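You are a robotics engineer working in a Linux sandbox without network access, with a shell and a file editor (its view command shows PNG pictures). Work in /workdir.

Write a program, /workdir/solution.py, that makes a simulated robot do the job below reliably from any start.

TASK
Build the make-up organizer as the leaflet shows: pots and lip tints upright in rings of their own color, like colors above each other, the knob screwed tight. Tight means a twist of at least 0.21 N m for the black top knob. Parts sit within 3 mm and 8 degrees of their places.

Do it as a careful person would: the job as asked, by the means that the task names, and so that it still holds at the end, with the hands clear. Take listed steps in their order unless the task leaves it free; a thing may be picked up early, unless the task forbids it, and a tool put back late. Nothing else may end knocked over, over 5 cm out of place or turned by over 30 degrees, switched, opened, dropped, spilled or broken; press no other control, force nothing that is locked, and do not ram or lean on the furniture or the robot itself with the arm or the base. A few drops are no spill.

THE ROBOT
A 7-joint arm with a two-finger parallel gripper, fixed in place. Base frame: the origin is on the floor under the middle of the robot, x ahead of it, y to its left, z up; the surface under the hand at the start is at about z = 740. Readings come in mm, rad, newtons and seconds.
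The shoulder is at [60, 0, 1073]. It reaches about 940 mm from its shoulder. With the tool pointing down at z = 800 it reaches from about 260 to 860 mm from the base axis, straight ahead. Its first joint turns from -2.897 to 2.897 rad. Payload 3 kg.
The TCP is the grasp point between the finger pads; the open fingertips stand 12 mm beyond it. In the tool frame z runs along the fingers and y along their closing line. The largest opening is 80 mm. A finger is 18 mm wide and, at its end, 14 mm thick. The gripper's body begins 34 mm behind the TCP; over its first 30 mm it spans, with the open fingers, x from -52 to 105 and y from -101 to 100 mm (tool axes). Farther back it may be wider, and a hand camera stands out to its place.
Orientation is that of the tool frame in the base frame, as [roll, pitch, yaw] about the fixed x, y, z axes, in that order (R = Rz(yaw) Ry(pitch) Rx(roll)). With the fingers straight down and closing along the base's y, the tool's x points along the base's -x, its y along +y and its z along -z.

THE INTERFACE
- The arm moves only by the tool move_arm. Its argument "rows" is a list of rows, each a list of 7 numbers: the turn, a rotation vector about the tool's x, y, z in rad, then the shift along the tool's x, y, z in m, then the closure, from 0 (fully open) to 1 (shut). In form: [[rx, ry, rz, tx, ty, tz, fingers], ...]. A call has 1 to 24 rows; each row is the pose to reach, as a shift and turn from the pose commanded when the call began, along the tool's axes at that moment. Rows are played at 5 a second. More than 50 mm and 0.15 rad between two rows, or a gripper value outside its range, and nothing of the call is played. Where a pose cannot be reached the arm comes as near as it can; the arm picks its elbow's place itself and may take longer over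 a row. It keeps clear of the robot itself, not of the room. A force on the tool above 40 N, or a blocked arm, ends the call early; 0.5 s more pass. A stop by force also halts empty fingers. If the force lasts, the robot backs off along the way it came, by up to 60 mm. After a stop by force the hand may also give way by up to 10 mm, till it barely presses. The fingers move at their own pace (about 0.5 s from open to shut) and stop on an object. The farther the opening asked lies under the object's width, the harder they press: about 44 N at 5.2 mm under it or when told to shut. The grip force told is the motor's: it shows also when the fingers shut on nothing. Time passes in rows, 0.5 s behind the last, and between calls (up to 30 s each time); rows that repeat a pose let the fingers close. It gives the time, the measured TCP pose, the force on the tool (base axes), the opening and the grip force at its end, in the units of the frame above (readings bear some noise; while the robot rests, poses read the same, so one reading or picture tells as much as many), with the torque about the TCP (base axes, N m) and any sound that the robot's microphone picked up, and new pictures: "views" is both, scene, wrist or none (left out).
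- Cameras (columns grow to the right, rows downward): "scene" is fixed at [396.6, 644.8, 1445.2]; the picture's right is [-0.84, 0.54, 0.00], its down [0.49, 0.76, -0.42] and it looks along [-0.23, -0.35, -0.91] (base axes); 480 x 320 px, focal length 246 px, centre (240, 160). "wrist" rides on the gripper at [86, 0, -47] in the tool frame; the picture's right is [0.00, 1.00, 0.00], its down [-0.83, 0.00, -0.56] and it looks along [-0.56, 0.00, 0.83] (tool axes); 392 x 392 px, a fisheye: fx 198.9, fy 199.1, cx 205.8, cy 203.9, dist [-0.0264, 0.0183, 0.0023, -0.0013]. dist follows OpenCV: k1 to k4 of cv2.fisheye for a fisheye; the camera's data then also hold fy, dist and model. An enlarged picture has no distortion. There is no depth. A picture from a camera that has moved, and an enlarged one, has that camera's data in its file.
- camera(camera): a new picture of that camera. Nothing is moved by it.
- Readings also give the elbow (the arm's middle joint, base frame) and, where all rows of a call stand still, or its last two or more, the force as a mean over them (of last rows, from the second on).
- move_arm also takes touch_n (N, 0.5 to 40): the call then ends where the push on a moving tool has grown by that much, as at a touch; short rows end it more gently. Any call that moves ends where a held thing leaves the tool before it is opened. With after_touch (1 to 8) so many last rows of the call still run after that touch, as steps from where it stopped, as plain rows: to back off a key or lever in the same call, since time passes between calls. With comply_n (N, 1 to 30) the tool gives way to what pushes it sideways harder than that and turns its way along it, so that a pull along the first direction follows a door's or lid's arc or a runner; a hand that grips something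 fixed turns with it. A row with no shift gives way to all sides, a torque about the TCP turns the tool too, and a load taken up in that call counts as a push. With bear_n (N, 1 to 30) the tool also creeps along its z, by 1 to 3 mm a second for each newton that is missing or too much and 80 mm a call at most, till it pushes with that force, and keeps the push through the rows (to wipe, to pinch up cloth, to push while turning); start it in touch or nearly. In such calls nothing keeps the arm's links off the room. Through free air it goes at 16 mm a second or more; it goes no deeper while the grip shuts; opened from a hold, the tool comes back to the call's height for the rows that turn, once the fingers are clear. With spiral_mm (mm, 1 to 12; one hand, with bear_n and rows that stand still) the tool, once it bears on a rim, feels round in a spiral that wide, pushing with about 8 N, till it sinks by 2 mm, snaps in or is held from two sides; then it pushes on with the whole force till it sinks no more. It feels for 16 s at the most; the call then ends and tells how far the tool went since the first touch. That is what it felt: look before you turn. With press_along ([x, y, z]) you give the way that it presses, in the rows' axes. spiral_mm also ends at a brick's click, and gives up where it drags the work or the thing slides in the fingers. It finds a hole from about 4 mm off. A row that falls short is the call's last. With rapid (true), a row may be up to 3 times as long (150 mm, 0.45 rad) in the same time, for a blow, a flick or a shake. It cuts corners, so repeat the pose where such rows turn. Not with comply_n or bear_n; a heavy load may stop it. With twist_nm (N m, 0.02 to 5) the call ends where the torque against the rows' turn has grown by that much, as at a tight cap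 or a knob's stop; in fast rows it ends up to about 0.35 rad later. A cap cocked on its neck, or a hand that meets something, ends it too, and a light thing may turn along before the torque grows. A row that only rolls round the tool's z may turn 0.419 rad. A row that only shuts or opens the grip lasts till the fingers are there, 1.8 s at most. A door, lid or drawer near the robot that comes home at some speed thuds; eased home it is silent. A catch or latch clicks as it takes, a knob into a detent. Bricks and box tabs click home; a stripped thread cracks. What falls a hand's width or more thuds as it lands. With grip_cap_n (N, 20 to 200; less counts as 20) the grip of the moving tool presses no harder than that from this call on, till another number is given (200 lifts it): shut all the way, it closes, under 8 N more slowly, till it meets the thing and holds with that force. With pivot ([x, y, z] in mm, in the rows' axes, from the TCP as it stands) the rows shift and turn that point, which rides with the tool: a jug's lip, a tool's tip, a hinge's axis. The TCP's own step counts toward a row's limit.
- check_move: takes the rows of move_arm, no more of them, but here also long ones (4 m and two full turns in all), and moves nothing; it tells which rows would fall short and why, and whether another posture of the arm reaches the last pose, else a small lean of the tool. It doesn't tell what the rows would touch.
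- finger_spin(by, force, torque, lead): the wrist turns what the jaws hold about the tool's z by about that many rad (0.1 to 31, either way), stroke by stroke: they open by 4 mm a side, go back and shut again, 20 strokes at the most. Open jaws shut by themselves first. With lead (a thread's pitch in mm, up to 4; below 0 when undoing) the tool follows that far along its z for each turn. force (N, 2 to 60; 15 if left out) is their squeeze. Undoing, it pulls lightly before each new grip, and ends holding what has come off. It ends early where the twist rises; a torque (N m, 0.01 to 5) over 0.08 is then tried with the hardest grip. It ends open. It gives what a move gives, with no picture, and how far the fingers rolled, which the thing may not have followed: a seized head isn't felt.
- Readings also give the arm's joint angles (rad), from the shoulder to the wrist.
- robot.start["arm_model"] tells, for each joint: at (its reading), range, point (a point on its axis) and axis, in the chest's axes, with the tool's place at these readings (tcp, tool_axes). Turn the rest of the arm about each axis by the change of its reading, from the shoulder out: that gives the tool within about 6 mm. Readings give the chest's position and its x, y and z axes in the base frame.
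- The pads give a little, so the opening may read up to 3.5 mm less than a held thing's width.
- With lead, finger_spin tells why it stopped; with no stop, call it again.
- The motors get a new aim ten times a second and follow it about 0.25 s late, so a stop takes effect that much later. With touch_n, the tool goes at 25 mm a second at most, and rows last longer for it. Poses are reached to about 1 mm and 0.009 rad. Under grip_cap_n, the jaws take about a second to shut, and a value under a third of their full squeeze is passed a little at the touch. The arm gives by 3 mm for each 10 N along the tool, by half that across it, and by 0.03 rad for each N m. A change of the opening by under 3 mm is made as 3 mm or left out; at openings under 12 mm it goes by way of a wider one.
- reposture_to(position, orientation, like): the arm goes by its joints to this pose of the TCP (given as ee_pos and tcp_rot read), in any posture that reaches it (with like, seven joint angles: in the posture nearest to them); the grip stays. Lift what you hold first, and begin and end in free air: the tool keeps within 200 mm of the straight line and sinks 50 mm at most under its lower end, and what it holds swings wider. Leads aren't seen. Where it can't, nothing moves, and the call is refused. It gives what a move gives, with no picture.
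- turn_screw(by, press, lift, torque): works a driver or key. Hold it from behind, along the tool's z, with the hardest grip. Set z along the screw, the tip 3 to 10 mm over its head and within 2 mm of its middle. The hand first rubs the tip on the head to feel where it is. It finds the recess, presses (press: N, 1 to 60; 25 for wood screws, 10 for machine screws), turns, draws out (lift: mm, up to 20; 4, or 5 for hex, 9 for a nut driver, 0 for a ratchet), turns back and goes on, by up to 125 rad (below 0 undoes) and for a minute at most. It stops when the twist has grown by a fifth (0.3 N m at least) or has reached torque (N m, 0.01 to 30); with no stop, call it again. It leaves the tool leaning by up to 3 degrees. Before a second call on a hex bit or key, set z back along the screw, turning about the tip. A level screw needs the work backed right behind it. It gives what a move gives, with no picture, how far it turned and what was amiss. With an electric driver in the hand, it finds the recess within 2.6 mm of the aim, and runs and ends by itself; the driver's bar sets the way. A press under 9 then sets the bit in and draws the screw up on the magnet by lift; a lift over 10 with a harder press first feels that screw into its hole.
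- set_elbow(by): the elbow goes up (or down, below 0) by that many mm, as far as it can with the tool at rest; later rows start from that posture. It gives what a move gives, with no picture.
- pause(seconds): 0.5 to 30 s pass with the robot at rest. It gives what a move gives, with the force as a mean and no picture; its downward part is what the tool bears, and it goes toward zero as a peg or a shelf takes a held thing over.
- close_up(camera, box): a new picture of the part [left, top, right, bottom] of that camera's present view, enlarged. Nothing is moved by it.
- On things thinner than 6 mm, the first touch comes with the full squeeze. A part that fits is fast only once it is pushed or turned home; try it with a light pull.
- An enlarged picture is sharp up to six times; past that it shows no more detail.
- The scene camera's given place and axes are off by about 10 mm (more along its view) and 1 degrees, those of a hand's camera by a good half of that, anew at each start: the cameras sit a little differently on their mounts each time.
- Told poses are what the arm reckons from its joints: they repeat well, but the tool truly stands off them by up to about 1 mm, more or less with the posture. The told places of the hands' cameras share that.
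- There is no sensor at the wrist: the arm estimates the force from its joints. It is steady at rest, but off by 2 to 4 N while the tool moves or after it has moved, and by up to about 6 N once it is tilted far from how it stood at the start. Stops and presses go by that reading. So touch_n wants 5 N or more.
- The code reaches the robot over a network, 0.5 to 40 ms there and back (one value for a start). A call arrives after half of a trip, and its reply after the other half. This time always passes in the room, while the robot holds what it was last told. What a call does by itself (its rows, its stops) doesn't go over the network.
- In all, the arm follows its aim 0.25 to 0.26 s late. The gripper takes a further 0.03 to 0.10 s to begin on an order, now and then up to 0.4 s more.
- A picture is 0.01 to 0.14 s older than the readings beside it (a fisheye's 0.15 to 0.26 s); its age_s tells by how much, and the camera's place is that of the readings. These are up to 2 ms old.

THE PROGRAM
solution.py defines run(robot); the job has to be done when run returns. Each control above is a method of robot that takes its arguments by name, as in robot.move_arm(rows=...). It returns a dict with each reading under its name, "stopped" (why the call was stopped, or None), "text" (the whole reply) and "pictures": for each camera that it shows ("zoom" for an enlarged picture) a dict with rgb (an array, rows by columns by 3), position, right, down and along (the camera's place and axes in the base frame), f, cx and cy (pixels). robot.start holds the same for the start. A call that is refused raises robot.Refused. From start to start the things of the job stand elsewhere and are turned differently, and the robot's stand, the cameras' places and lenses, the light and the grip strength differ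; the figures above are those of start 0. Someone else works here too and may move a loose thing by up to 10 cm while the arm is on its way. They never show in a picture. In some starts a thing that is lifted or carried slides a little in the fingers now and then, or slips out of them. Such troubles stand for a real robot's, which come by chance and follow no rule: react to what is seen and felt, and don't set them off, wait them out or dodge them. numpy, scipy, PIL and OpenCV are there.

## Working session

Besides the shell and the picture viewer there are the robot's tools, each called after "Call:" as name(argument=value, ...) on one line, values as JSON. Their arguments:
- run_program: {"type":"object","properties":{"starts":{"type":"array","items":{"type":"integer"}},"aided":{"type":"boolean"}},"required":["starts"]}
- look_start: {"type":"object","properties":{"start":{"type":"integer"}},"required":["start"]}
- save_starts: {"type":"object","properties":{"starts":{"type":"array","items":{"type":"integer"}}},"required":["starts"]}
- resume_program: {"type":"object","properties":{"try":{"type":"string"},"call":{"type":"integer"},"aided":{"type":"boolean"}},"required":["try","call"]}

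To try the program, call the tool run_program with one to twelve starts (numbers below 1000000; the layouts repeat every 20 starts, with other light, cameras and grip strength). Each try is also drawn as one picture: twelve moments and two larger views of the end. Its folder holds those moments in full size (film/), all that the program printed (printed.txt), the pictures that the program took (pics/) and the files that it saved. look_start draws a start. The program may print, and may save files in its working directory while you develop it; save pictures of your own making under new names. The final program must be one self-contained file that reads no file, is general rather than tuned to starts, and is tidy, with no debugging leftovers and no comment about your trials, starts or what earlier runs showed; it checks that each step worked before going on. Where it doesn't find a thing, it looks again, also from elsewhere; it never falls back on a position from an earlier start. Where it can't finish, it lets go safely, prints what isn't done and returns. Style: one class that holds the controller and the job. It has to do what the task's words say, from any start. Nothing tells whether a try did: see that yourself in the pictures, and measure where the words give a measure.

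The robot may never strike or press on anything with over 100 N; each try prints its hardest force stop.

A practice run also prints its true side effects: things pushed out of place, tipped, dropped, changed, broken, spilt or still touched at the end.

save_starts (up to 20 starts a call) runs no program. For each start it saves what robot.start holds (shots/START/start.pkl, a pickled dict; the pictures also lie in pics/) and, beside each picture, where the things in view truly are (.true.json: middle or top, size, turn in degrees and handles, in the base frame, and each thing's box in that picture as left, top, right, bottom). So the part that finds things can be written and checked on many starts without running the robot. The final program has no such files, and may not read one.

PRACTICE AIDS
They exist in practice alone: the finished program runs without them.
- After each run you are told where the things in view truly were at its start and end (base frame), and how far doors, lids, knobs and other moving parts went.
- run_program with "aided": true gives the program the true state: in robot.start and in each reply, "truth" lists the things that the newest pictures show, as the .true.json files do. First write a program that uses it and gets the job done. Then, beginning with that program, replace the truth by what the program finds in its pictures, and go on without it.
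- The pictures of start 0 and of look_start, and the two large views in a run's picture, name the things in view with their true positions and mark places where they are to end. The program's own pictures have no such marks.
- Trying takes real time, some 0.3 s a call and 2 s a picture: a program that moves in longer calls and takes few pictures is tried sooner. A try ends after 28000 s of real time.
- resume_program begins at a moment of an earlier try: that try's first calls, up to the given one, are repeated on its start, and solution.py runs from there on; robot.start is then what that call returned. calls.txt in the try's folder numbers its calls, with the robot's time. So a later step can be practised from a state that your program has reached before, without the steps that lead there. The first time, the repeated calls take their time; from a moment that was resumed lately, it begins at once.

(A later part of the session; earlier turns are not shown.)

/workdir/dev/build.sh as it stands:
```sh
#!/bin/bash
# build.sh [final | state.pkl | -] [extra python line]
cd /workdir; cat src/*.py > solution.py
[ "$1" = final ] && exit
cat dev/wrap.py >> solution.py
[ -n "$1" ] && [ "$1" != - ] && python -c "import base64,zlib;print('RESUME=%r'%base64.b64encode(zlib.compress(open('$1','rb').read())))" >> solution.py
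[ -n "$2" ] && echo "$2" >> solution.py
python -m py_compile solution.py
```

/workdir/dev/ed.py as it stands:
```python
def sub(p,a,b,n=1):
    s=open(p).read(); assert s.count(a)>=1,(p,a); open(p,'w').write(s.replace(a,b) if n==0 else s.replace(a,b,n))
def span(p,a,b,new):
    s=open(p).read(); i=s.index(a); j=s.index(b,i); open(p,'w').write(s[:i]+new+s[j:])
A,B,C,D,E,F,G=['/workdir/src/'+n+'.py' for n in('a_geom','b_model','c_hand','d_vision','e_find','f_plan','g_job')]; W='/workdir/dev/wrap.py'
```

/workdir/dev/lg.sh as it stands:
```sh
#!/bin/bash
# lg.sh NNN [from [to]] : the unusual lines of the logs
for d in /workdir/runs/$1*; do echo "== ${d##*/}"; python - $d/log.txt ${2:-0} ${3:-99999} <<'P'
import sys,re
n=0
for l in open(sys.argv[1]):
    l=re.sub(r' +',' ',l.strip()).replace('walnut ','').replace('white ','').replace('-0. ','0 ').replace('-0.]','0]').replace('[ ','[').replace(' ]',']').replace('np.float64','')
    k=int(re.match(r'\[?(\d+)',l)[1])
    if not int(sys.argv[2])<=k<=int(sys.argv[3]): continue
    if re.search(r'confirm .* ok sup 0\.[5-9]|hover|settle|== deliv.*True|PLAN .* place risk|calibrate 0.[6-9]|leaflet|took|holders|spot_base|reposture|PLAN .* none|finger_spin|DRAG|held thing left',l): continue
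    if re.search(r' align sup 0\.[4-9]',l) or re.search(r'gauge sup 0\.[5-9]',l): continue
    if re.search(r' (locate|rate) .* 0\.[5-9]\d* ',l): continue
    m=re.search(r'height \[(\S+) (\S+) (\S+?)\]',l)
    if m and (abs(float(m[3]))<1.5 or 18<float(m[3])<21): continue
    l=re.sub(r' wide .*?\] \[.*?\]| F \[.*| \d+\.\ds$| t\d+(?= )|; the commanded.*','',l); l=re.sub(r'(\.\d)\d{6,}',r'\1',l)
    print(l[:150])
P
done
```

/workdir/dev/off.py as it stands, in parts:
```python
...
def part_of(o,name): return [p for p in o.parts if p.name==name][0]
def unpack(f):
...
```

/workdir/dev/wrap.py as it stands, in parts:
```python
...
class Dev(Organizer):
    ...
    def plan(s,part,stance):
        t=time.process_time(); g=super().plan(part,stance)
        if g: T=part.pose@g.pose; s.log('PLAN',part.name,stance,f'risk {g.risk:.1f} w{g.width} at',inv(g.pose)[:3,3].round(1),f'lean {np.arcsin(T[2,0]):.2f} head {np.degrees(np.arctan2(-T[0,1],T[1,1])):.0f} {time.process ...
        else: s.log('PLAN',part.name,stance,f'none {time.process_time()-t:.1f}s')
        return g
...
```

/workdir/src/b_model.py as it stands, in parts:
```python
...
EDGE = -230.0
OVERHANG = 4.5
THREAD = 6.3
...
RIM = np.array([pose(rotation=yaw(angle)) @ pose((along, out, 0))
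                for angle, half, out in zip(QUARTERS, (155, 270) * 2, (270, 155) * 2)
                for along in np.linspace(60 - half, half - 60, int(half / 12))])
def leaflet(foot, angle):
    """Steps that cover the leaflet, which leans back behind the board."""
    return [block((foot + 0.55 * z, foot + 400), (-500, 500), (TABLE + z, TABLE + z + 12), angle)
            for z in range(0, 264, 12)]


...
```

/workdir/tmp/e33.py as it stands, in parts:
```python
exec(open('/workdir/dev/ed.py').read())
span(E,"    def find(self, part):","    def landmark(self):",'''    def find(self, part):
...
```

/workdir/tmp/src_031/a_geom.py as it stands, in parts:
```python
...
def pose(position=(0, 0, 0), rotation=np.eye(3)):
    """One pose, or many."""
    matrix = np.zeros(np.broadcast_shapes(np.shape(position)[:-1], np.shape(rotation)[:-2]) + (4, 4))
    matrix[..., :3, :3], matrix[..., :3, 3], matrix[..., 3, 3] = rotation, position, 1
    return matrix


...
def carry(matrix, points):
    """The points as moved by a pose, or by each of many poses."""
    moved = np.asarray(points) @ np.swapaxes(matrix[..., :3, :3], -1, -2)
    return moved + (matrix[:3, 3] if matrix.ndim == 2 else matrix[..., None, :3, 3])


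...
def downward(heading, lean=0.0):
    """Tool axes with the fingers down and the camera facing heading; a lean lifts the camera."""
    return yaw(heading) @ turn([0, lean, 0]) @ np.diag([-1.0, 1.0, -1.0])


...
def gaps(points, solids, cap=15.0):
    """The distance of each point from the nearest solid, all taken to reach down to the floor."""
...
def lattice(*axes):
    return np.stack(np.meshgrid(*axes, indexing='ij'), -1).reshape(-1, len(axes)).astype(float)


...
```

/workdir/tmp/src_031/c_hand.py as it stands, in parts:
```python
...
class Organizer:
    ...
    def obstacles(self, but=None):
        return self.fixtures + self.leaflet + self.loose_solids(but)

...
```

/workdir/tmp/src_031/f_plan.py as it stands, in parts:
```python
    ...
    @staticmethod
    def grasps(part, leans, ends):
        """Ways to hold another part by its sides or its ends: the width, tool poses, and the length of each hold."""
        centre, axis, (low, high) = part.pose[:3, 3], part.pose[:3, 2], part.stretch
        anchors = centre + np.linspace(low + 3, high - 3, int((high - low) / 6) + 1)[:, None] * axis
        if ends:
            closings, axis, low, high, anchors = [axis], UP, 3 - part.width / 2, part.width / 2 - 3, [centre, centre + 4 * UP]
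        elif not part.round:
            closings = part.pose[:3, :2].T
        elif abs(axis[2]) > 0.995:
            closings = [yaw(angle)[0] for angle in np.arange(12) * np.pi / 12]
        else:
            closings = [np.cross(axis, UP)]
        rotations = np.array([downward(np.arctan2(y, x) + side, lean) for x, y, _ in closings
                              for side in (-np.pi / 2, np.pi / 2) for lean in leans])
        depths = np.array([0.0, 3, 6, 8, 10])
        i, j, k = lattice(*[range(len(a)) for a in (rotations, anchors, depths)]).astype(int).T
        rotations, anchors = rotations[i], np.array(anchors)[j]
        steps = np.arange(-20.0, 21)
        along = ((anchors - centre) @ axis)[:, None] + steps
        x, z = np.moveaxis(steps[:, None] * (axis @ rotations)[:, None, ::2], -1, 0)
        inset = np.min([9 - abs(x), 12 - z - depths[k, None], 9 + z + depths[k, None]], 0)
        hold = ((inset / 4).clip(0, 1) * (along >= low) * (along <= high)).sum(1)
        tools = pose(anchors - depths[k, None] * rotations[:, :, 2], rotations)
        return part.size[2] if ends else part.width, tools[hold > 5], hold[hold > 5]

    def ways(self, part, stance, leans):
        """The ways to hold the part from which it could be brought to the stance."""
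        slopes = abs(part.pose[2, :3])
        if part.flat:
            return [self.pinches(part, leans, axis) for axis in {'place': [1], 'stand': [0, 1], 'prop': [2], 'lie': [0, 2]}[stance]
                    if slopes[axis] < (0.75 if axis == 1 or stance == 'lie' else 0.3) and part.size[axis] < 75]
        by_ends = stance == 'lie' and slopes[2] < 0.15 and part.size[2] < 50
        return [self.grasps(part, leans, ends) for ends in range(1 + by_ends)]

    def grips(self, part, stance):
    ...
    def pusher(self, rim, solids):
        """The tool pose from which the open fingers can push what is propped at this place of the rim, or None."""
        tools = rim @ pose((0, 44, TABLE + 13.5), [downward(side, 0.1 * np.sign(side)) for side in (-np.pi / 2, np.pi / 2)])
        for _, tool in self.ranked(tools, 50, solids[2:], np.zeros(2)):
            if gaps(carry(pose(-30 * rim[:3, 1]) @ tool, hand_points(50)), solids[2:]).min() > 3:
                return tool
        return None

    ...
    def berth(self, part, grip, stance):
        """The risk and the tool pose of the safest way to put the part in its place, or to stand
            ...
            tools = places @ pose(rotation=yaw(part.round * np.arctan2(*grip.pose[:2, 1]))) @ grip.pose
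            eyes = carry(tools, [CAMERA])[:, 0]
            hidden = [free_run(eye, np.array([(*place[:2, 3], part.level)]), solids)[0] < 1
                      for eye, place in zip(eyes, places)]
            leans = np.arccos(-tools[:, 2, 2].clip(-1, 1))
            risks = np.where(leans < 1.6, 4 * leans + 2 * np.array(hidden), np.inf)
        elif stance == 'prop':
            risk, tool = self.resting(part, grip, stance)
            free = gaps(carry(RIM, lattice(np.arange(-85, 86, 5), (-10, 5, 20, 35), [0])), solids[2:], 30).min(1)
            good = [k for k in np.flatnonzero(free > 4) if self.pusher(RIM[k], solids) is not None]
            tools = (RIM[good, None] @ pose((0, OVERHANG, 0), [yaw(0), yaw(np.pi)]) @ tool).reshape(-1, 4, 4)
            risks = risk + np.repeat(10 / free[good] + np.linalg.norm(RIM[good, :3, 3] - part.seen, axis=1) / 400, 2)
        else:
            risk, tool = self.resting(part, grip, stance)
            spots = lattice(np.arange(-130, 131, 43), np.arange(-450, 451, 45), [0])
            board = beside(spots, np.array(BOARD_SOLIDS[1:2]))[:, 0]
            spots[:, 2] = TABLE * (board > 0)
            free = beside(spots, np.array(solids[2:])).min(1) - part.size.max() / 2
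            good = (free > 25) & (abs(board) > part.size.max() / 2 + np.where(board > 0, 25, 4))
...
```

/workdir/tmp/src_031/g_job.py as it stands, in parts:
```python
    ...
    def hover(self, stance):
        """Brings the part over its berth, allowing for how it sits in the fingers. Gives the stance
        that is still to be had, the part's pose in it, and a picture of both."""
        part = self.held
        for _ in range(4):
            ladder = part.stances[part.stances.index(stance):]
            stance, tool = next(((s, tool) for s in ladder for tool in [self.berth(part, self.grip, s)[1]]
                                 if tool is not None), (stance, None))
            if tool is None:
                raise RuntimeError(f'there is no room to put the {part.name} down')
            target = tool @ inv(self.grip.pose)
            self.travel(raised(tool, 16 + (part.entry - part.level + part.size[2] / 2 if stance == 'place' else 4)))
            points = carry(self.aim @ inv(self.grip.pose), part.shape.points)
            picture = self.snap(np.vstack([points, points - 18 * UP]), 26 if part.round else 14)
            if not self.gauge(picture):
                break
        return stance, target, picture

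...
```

```bash
cd /workdir && cat > tmp/v2.py <<'E'
exec(open('/workdir/dev/off.py').read())
o,P,d=unpack('runs/031_start135/0239_state.pkl')
for p in o.parts:
    if p.pose is not None and not p.done: print(p.name,p.pose[:3,3].round(),p.pose[:3,2].round(2))
part=[p for p in o.parts if p.flat and not p.done and abs(p.pose[2,2])<.5][0]
solids=o.obstacles(part)
free=gaps(carry(RIM, lattice(np.arange(-85, 86, 5), (-10, 5, 20, 35), [0])), solids[2:], 30).min(1)
for r,f in zip(RIM,free): print(r[:2,3].round(),f.round(1),o.pusher(r,solids) is not None,end=' | ')
E
python tmp/v2.py
```

```text
walnut rail [-44. 449.  -9.] [-0.5  -0.87  0.  ]
white divider [-90. 145.  23.] [ 0. -0.  1.]
white divider [-90. 180.  23.] [-0. -0.  1.]
white divider [-90. 215.  23.] [-0. -0.  1.]
white divider [-90. 250.  23.] [ 0. -0.  1.]
red pot [ -14. -316.    4.] [-0.  0.  1.]
purple pot [ -14. -168.   16.] [0. 0. 1.]
pink pot [-113. -158.   16.] [ 0. -0.  1.]
orange pot [ -83. -235.   16.] [ 0. -0.  1.]
tier [ 108. -208.   12.] [ 0. -0.  1.]
brass collar [123. -79.   8.] [0. 0. 1.]
black knob [142.  -9.  11.] [-0. -0.  1.]
red tint [-85. 116.  35.] [-0.  0.  1.]
purple tint [-168.   94.   23.] [0. 0. 1.]
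pink tint [-166. -145.   23.] [-0. -0.  1.]
orange tint [-172.   15.   23.] [0. 0. 1.]
[-95. 270.] 1.8 True | [-78. 270.] 1.8 True | [-60. 270.] 1.8 True | [-43. 270.] 1.8 True | [-26. 270.] 1.8 True | [ -9. 270.] 1.8 True | [  9. 270.] 1.8 True | [ 26. 270.] 1.8 True | [ 43. 270.] 1.8 True | [ 60. 270.] 1.8 True | [ 78. 270.] 1.8 True | [ 95. 270.] 1.8 True | [-155. -210.] -3.5 False | [-155. -190.] -3.5 False | [-155. -170.] -7.0 False | [-155. -150.] -7.0 False | [-155. -130.] -7.0 False | [-155. -110.] -7.0 False | [-155.  -90.] -7.0 False | [-155.  -70.] -7.0 False | [-155.  -50.] -7.0 False | [-155.  -30.] -7.0 False | [-155.  -10.] -7.0 False | [-155.   10.] -7.0 False | [-155.   30.] -7.0 False | [-155.   50.] -7.0 False | [-155.   70.] -7.0 False | [-155.   90.] -7.0 False | [-155.  110.] -7.0 False | [-155.  130.] -7.0 False | [-155.  150.] -7.0 False | [-155.  170.] -7.0 False | [-155.  190.] 3.5 False | [-155.  210.] 20.2 False | [  95. -270.] -4.6 True | [  78. -270.] -7.0 False | [  60. -270.] -8.8 True | [  43. -270.] -8.6 False | [  26. -270.] -8.8 False | [   9. -270.] -8.5 False | [  -9. -270.] -8.8 False | [ -26. -270.] -8.6 False | [ -43. -270.] -8.8 False | [ -60. -270.] -8.7 False | [ -78. -270.] -8.8 False | [ -95. -270.] -8.8 True | [155. 210.] 10.2 False | [155. 190.] 10.8 False | [155. 170.] 11.4 False | [155. 150.] 12.0 False | [155. 130.] 8.2 False | [155. 110.] 6.2 False | [155.  90.] -0.8 False | [155.  70.] -11.9 False | [155.  50.] -11.9 False | [155.  30.] -11.9 False | [155.  10.] -11.9 False | [155. -10.] -11.9 False | [155. -30.] -11.9 False | [155. -50.] -11.9 False | [155. -70.] -11.9 False | [155. -90.] -11.9 False | [ 155. -110.] -4.6 False | [ 155. -130.] -4.6 False | [ 155. -150.] -10.9 False | [ 155. -170.] -10.9 False | [ 155.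 -190.] -10.9 False | [ 155. -210.] -10.9 False | # notes (dev only)
```

```bash
cd /workdir && python - <<'E'
exec(open('/workdir/dev/ed.py').read())
sub(B,"OVERHANG = 4.5","OVERHANG = 6.5")
sub(F,"""            free = gaps(carry(RIM, lattice(np.arange(-85, 86, 5), (-10, 5, 20, 35), [0])), solids[2:], 30).min(1)
            good = [k for k in np.flatnonzero(free > 4) if self.pusher(RIM[k], solids) is not None]
""","""            half = part.size / 2
            area = lattice(np.linspace(-half[0] - 5, half[0] + 5, 35), OVERHANG + np.linspace(-half[2], half[2] + 15, 6), [0])
            free = gaps(carry(RIM, area), solids[2:], 30).min(1)
            good = [k for k in np.flatnonzero(free > 2) if self.pusher(RIM[k], solids) is not None]
""")
E
cat >> tmp/v2.py <<'E'
o.reachable=lambda *a:True
for st in part.stances[1:]:
    g=o.plan(part,st); print(st,g and (g.risk,o.berth(part,g,st)))
E
python tmp/v2.py | tail -16 | cut -c1-200; dev/lg.sh 031_start127 380 700 | head -70; ls runs/031_start127/*state* | tail -12
```

```text
tier [ 108. -208.   12.] [ 0. -0.  1.]
brass collar [123. -79.   8.] [0. 0. 1.]
black knob [142.  -9.  11.] [-0. -0.  1.]
red tint [-85. 116.  35.] [-0.  0.  1.]
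purple tint [-168.   94.   23.] [0. 0. 1.]
pink tint [-166. -145.   23.] [-0. -0.  1.]
orange tint [-172.   15.   23.] [0. 0. 1.]
[-95. 270.] 1.8 True | [-78. 270.] 1.8 True | [-60. 270.] 1.8 True | [-43. 270.] 1.8 True | [-26. 270.] 1.8 True | [ -9. 270.] 1.8 True | [  9. 270.] 1.8 True | [ 26. 270.] 1.8 True | [ 43. 270.] 1.8 
prop (np.float64(17.204216032882044), (np.float64(10.732952764421071), array([[ -1.  ,   0.  ,  -0.  , -17.61],
       [  0.  ,   1.  ,   0.  , 276.5 ],
       [  0.  ,   0.  ,  -1.  ,  14.25],
       [  0.  ,   0.  ,   0.  ,   1.  ]])))
lie (np.float64(17.204216032882044), (np.float64(8.150759152469194), array([[ -1.  ,   0.  ,  -0.  , -70.25],
       [  0.  ,   1.  ,   0.  , 450.  ],
       [  0.  ,   0.  ,  -1.  ,   2.25],
       [  0.  ,   0.  ,   0.  ,   1.  ]])))
== 031_start127
400 PLAN orange pot lie risk 5.5 w32.0 at [0 0 8.] lean -0.00 head 87
425 == delivered orange pot lie False [-128.4 -361.7 8.1] ax[-0.87 0.49 0.] yaw-119.5
426 PLAN orange pot stand risk 6.6 w40 at [-5.8 0. 8.3] lean -0.37 head -30
436 gauge SLID sup 0.73 d [-0.8 0.6 -1.2] [0. -93. 0.] TRUE[-0.8 -1.5 1.9] tilt 17/23
451 == delivered orange pot stand False [-129.7 -361.1 4.] ax[0 0 1.] yaw153.1
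497 !! TROUBLE RuntimeError('the brass collar slipped out of the fingers')
520 plan_drag None None
521 PLAN black knob stand risk 11.4 w30 at [0. 0 6.3] lean 0.00 head -150
552 == delivered black knob stand False [85.6 -224.9 11.1] ax[0 0 1.] yaw-116.0
552 plan_drag None None
552 !! TROUBLE RuntimeError('the brass collar cannot be gripped')
574 plan_drag None None
574 !! TROUBLE RuntimeError('the brass collar cannot be gripped')
599 plan_drag None None
599 !! TROUBLE RuntimeError('the brass collar cannot be gripped')
622 plan_drag None None
622 !! TROUBLE RuntimeError('the brass collar cannot be gripped')
645 plan_drag None None
645 !! TROUBLE RuntimeError('the brass collar cannot be gripped')
668 plan_drag None None
668 !! TROUBLE RuntimeError('the brass collar cannot be gripped')
691 plan_drag None None
691 !! TROUBLE RuntimeError('the brass collar cannot be gripped')
runs/031_start127/0451_state.pkl
runs/031_start127/0469_state.pkl
runs/031_start127/0488_state.pkl
runs/031_start127/0498_state.pkl
runs/031_start127/0552_state.pkl
runs/031_start127/0553_state.pkl
runs/031_start127/0575_state.pkl
runs/031_start127/0600_state.pkl
runs/031_start127/0623_state.pkl
runs/031_start127/0646_state.pkl
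runs/031_start127/0669_state.pkl
runs/031_start127/0692_state.pkl
```

```bash
cd /workdir && python - <<'E'
exec(open('/workdir/dev/ed.py').read())
sub(F,'''    def grasps(part, leans, ends):
        """Ways to hold another part by its sides or its ends: the width, tool poses, and the length of each hold."""
''','''    def grasps(part, leans, ends=False, skew=0.0):
        """Ways to hold another part by its sides or its ends: the width, tool poses, and the length of each hold.
        Jaws that close askew turn the part square to them, and their hold counts for less."""
''')
sub(F,"downward(np.arctan2(y, x) + side, lean) for x, y, _ in closings","downward(np.arctan2(y, x) + side + skew, lean) for x, y, _ in closings")
sub(F,"tools[hold > 5], hold[hold > 5]","tools[hold > 5], hold[hold > 5] * np.exp(-2.5 * abs(skew))")
sub(F,"""        by_ends = stance == 'lie' and slopes[2] < 0.15 and part.size[2] < 50
        return [self.grasps(part, leans, ends) for ends in range(1 + by_ends)]
""","""        if stance != 'lie' or slopes[2] > 0.15:
            return [self.grasps(part, leans)]
        return [self.grasps(part, leans, ends, 0.38 * skew) for ends in range(1 + (part.size[2] < 50))
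                for skew in sorted(range(-1 - ends, 2 + ends), key=abs)]
""")
sub(G,"ladder = part.stances[part.stances.index(stance):]","ladder = (*part.stances[part.stances.index(stance):], 'stand')")
E
cat > tmp/v3.py <<'E'
exec(open('/workdir/dev/off.py').read())
o,P,d=unpack('runs/031_start127/0552_state.pkl'); part=part_of(o,'brass collar'); print(part.pose, o.leaflet[0])
o.reachable=lambda *a:True
for st in part.stances[1:]:
    t=time.time(); g=o.plan(part,st); print(st,g and (g.risk,g.width,g.gape,part.pose@g.pose),time.time()-t)
E
python tmp/v3.py
```

```text
[[  0.72  -0.     0.7  126.27]
 [ -0.7    0.     0.72  97.54]
 [ -0.    -1.     0.    10.77]
 [  0.     0.     0.     1.  ]] [np.float64(416.8123640733278), np.float64(12.508123584440632), np.float64(0.02999999999999986), np.float64(200.0), np.float64(500.0), 0.0, -12.0, 0.0]
stand None 0.14427876472473145
lie (np.float64(20.650844965984525), 22, 34, array([[  0.91,   0.41,   0.11, 122.34],
       [  0.4 ,  -0.91,   0.05,  94.17],
       [  0.12,   0.  ,  -0.99,  20.69],
       [  0.  ,   0.  ,   0.  ,   1.  ]])) 0.9797639846801758
upend None 0.13057327270507812
```

```bash
cd /workdir && dev/build.sh runs/031_start127/0552_state.pkl "TROUBLES=6; WALL=16000; LIMIT=130"
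```

```text
(no output)
```

Call:
resume_program(try="031_start127", call=552, aided=true)

```text
start 127: the program ran to its end; ended at 1400 s after 131 calls; force stops 0; side effects: none; picture: runs/032_start127/film.png
truly, at the start (base frame, mm): long side rail middle [297.0, 792.0, 767.0], turned 45.0 degrees; white divider middle [187.0, 682.0, 775.0], turned 45.0 degrees; long side rail middle [322.0, 767.0, 767.0], turned 45.0 degrees; white divider middle [212.0, 658.0, 775.0], turned 45.0 degrees; long side rail middle [346.0, 743.0, 767.0], turned 45.0 degrees; white divider middle [237.0, 633.0, 775.0], turned 45.0 degrees; long side rail middle [371.0, 718.0, 767.0], turned 45.0 degrees; white divider middle [262.0, 608.0, 775.0], turned 45.0 degrees; red blush pot middle [646.0, 347.0, 756.0], turned -51.0 degrees; pink blush pot middle [460.0, 358.0, 768.0], turned 49.0 degrees; orange blush pot middle [455.0, 264.0, 760.0], turned -49.0 degrees; purple blush pot middle [525.0, 441.0, 768.0], turned 176.0 degrees; round upper tier middle [620.0, 493.0, 763.0], turned 45.0 degrees; brass collar middle [447.0, 745.0, 759.0], turned 157.0 degrees; red lip tint middle [412.0, 327.0, 775.0], turned 95.0 degrees; pink lip tint middle [447.0, 412.0, 787.0], turned -33.0 degrees
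truly, at the end (base frame, mm): long side rail middle [486.0, 626.0, 781.0], turned 135.0 degrees; white divider middle [398.0, 599.0, 789.0], turned 135.0 degrees; long side rail middle [371.0, 512.0, 781.0], turned 135.0 degrees; white divider middle [398.0, 540.0, 789.0], turned -135.0 degrees; long side rail middle [485.0, 511.0, 781.0], turned 45.0 degrees; white divider middle [458.0, 539.0, 789.0], turned -45.0 degrees; long side rail middle [370.0, 626.0, 781.0], turned 45.0 degrees; white divider middle [458.0, 599.0, 789.0], turned 45.0 degrees; red blush pot middle [428.0, 510.0, 782.0], turned -21.0 degrees; orange blush pot middle [428.0, 629.0, 782.0], turned -133.0 degrees; purple blush pot middle [369.0, 570.0, 782.0], turned 55.0 degrees; round upper tier middle [428.0, 570.0, 829.0], turned -45.0 degrees; brass collar middle [428.0, 570.0, 847.0], turned -3.0 degrees; red lip tint middle [412.0, 327.0, 775.0], turned 95.0 degrees; pink lip tint middle [447.0, 412.0, 787.0], turned -33.0 degrees; orange lip tint middle [219.0, 525.0, 775.0], turned -175.0 degrees
Trying again: the black knob slipped out of the fingers.
ABORTED
calls 683 sim 1400s wall 612s in calls 587s; missed 0 slid 1 fail 0
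```

```bash
cd /workdir; dev/lg.sh 032; dev/build.sh runs/031_start135/0239_state.pkl "TROUBLES=6; WALL=16000; LIMIT=110"
```

```text
== 032_start127
553 PLAN brass collar lie risk 20.7 w22 at [3.7 -1.5 10.5] lean 0.12 head -156
566 gauge sup 0.34 d [-0.2 0.5 -0.4] [0. 1. 0] TRUE[-0.6 -1.7 0.4] tilt 90/90
581 == delivered brass collar lie False [-127.5 -313.1 -1.6] ax[-0.98 0.2 0.] yaw78.6
582 PLAN brass collar stand risk 8.1 w22 at [-3.9 0 9.] lean -0.25 head -11
592 gauge SLID sup 0.72 d [-0.5 0. 1.3] [0. 165. 0.] TRUE[1.4 -1.1 -0.1] tilt 154/16
607 == delivered brass collar stand False [-127.8 -314.7 -4.8] ax[0. 0 1.] yaw90.2
634 !! TROUBLE RuntimeError('the black knob slipped out of the fingers')
```

Call:
resume_program(try="031_start135", call=239, aided=true)

```text
start 135: the program ran to its end; ended at 641 s after 111 calls; force stops 0; side effects: none; picture: runs/033_start135/film.png
truly, at the start (base frame, mm): long side rail middle [261.0, 686.0, 767.0], turned 45.0 degrees; white divider middle [152.0, 576.0, 775.0], turned 45.0 degrees; long side rail middle [286.0, 661.0, 767.0], turned 45.0 degrees; white divider middle [177.0, 552.0, 775.0], turned 45.0 degrees; long side rail middle [311.0, 636.0, 767.0], turned 45.0 degrees; white divider middle [201.0, 527.0, 775.0], turned 45.0 degrees; long side rail middle [336.0, 612.0, 767.0], turned 45.0 degrees; white divider middle [226.0, 502.0, 775.0], turned 45.0 degrees; red blush pot middle [606.0, 230.0, 756.0], turned -156.0 degrees; pink blush pot middle [424.0, 272.0, 768.0], turned 130.0 degrees; orange blush pot middle [500.0, 238.0, 768.0], turned 95.0 degrees; purple blush pot middle [501.0, 335.0, 768.0], turned -45.0 degrees; round upper tier middle [616.0, 393.0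, 763.0], turned -33.0 degrees; brass collar middle [535.0, 494.0, 759.0], turned 135.0 degrees; red lip tint middle [250.0, 485.0, 787.0], turned -64.0 degrees; pink lip tint middle [378.0, 243.0, 775.0], turned 132.0 degrees
truly, at the end (base frame, mm): long side rail middle [335.0, 406.0, 781.0], turned -45.0 degrees; white divider middle [152.0, 576.0, 775.0], turned 45.0 degrees; long side rail middle [449.0, 405.0, 781.0], turned -135.0 degrees; white divider middle [423.0, 495.0, 789.0], turned -135.0 degrees; long side rail middle [451.0, 520.0, 781.0], turned -45.0 degrees; white divider middle [423.0, 433.0, 789.0], turned 135.0 degrees; long side rail middle [335.0, 520.0, 781.0], turned 45.0 degrees; red blush pot middle [606.0, 230.0, 756.0], turned -156.0 degrees; pink blush pot middle [424.0, 272.0, 768.0], turned 130.0 degrees; orange blush pot middle [500.0, 238.0, 768.0], turned 95.0 degrees; purple blush pot middle [501.0, 335.0, 768.0], turned -45.0 degrees; round upper tier middle [616.0, 393.0, 763.0], turned -33.0 degrees; brass collar middle [535.0, 494.0, 759.0], turned 135.0 degrees; red lip tint middle [250.0, 485.0, 787.0], turned -64.0 degrees; pink lip tint middle [378.0, 243.0, 775.0], turned 132.0 degrees; orange lip tint middle [260.0, 352.0, 775.0], turned -22.0 degrees
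ABORTED
calls 350 sim 641s wall 259s in calls 233s; missed 0 slid 0 fail 0
```

```bash
cd /workdir; dev/lg.sh 033; echo; dev/lg.sh 031_start134 235 290; sed -n '255,261p' runs/031_start134/calls.txt | cut -c1-250; grep -n "^ *25[0-9] \|^ *26[0-9] \|\[25[0-9]" runs/031_start134/log.txt | cut -c1-200; cp -r src tmp/src_033
```

```text
== 033_start135
240 PLAN rail prop risk 17.2 w30.0 at [-26.3 0. 11.7] lean 0.00 head 150
274 == delivered rail prop False [-41.5 272.5 3.2] ax[0 0. 1.] yaw0.1

== 031_start134
[259 move_arm] stopped in row 11: the force on the tool passed its limit at 40 N (the readings are from after the stop)
255 512.8 s close_up
256 514.8 s move_arm
257 516.3 s move_arm
258 517.8 s move_arm
259 520.5 s move_arm
260 521.9 s move_arm
261 523.8 s move_arm
59: 251 t504 took 4.3 
60: 255 t513 gauge  sup 0.81 d [-0.5 -0.5 -0.7] [ 1. -4. -1.] wide 0.82 [-1.1 -0.5 -0.4] [ 1. -7. -0.]  TRUE[0.5 0.2 0.2] tilt 1/1
61: 255 t513 hover place [-81.  -0.  29.] lean -0.00 head 90
62: 255 t513 align sup 0.68 [ 0.2 -0.4  0.2] [ 1. -0.  1.]
63: 258 t518 settle 3 [-0.1 -0.4 -0. ] [1. 1. 3.]
64:   [259 move_arm] stopped in row 11: the force on the tool passed its limit at 40 N (the readings are from after the stop); the commanded pose is now the measured one | None | 
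65: 259 t520 height [ 0.3  0.4 -0.4] F [-1.6 -1.1 -0.6] M [ 0.08 -0.18  0.17]
66: 262 t524 confirm walnut rail ok sup 0.75 match 0.09 d [ 0.5  1.2 -0. ] 3
67: 262 t524 == delivered walnut rail place True 
68: 266 t524 PLAN white divider place risk 6.0 w5.000000000000004 at [-17.4  -0.   19.3] lean -0.07 head -0 3.7s
```

```bash
cd /workdir && awk 'length>120{print FILENAME":"FNR": "$0}' src/*.py; python -m pyflakes --version 2>&1 | head -1
```

```text
src/b_model.py:47:     walnut[on_table] = np.maximum(walnut, every(hues(-20, 50), over(strength, 0.25, 0.08), over(0.4, light, 0.1)))[on_table]
src/b_model.py:197:     parts.append(turned('knob', 'black', 30, 22, [(0, 0, 'plain'), (4.25, 0, 'black'), (11, 0, 'plain'), (15, 3.9, 'black'),
src/b_model.py:199:     parts += [turned('tint', c, 19, 70, [(0, 0, 'black'), (8.2, 0, 'black'), (9.45, 1.3, 'black'), (9.45, 26.2, 'plain'),
src/c_hand.py:86:             step = ease * (effect @ np.linalg.solve(effect.swapaxes(1, 2) @ effect + 1e-4 * np.eye(6), miss[..., None]))[..., 0]
src/c_hand.py:180:         self.reading = self.robot.reposture_to(position=goal[:3, 3].tolist(), like=self.postures([self.aim])[0][0].tolist(),
src/d_vision.py:9:                       hsv=cv2.cvtColor(cv2.GaussianBlur(rgb, (0, 0), 0.9), cv2.COLOR_RGB2HSV), size=np.array(rgb.shape[1::-1]),
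src/d_vision.py:52:                                 likeness=likeness(picture.hsv, self.board, abs(z - TABLE) < 1, beyond & (len(solids) > 0))))
src/d_vision.py:135:         points, camera, pixels, outline, inner, outer = [a[use] for a in (points, camera, pixels, outline, inner, outer)]
src/d_vision.py:151:             own = picture.likeness[v, u, inner[:, None]] - (1.0 - outline[:, None]) * picture.likeness[v, u, outer[:, None]]
src/d_vision.py:155:         score = ((here >= before) & (here > after) & (here > 1.5) & (abs(offsets) <= 1)) * here * favor * np.exp(-offsets ** 2)
src/d_vision.py:175:             effect = np.vstack([np.c_[self.leverage(e, pose(placed[:3, 3], axes)) * freedom, 0.1 * e.outline] for e in edges])
src/d_vision.py:184:         freedom = np.r_[9, 9, rise, 0.003, 0.003, 0.05, 6, 6, 8, 0.01, 0.01, 0.01, [0.3, 0.3, 0.3, 1e-3, 1e-3, 1e-3] * len(pictures)]
src/e_find.py:90:             white, seen = self.sample(view, lattice(xs, ys, [TABLE]).reshape(len(xs), -1, 3).swapaxes(0, 1), COLORS.index('white'))
src/e_find.py:167:             stances += [Rotation.from_euler('xyz', self.random.uniform(-1, 1, (count, 3)) * (np.pi, pitch, np.pi)).as_matrix()
src/e_find.py:172:             seeds = seeds[(gaps(seeds, self.fixtures + self.loose_solids(part), 75) < 75) & (gaps(seeds, self.leaflet) > -15)
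src/e_find.py:260:             score, placed = self.locate(part, pictures, (*low[:2], max(low[2], -6)), (*high[:2], min(high[2], 150)), hints, decoys)
src/e_find.py:291:             fits.append(self.fit(form, rough, views, solids, np.array([2, 2, 0.02, 1e-4, 1e-4, 0.03]), (4, 3, 2, 1.2, 1)))
src/e_find.py:306:         placed, support = self.fit(part.shape, expected, views, solids, np.array([1.5, 1.5, 0.05, spin / 30, spin / 30, spin]))
src/f_plan.py:41:             closings, axis, low, high, anchors = [axis], UP, 3 - part.width / 2, part.width / 2 - 3, [centre, centre + 4 * UP]
src/f_plan.py:65:             return [self.pinches(part, leans, axis) for axis in {'place': [1], 'stand': [0, 1], 'prop': [2], 'lie': [0, 2]}[stance]
src/f_plan.py:74:         leans = [-0.42, -0.28, -0.14, -0.07, 0, 0.07, 0.14, 0.28, 0.42] if stance == 'place' else np.arange(-8, 9) * 0.125
src/f_plan.py:87:                                      Record(pose=inv(part.pose) @ tool, width=width, gape=gape, points=points, risk=risk))
src/f_plan.py:111:                     next(self.ranked(pose(shift) @ tools, min(width + spare, 80), solids, 0 * hold), None) for width, tools, hold in ways)):
src/f_plan.py:113:                     if gaps(carry(tool, fingers) + path * (1 + 5 / length), solids).min() > 1 and self.reachable(tool, pose(shift) @ tool):
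src/f_plan.py:121:             taken = [other.pose[:2, 3] for other in self.parts if other.done and other.kind == part.kind and other is not part]
src/f_plan.py:122:             middles = [(yaw(angle) @ (radius, 0, part.level), angle + (part.kind == 'rail') * np.pi / 2) for angle in QUARTERS]
src/f_plan.py:124:             return np.array([place for place in places if all(np.linalg.norm(place[:2, 3] - other) > 10 for other in taken)])
src/f_plan.py:139:         tools = rim @ pose((0, 44, TABLE + 13.5), [downward(side, 0.1 * np.sign(side)) for side in (-np.pi / 2, np.pi / 2)])
src/f_plan.py:188:             area = lattice(np.linspace(-half[0] - 5, half[0] + 5, 35), OVERHANG + np.linspace(-half[2], half[2] + 15, 6), [0])
src/f_plan.py:205:                 risks += abs(np.linalg.norm(home, axis=1) - 560) / 80 - 3 * (tools[:, :3, :3] @ grip.pose[2, :3] * unit(home)).sum(1)
src/g_job.py:50:             return support + self.match(part.shape, placed[None], views)[0] / 3 - np.clip(aside - 1.5, 0, 4) * 0.03, placed
src/g_job.py:224:         others = [other for other in self.parts if other.pose is not None and not other.done and other.kind != parts[0].kind
python3.13: No module named pyflakes
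```

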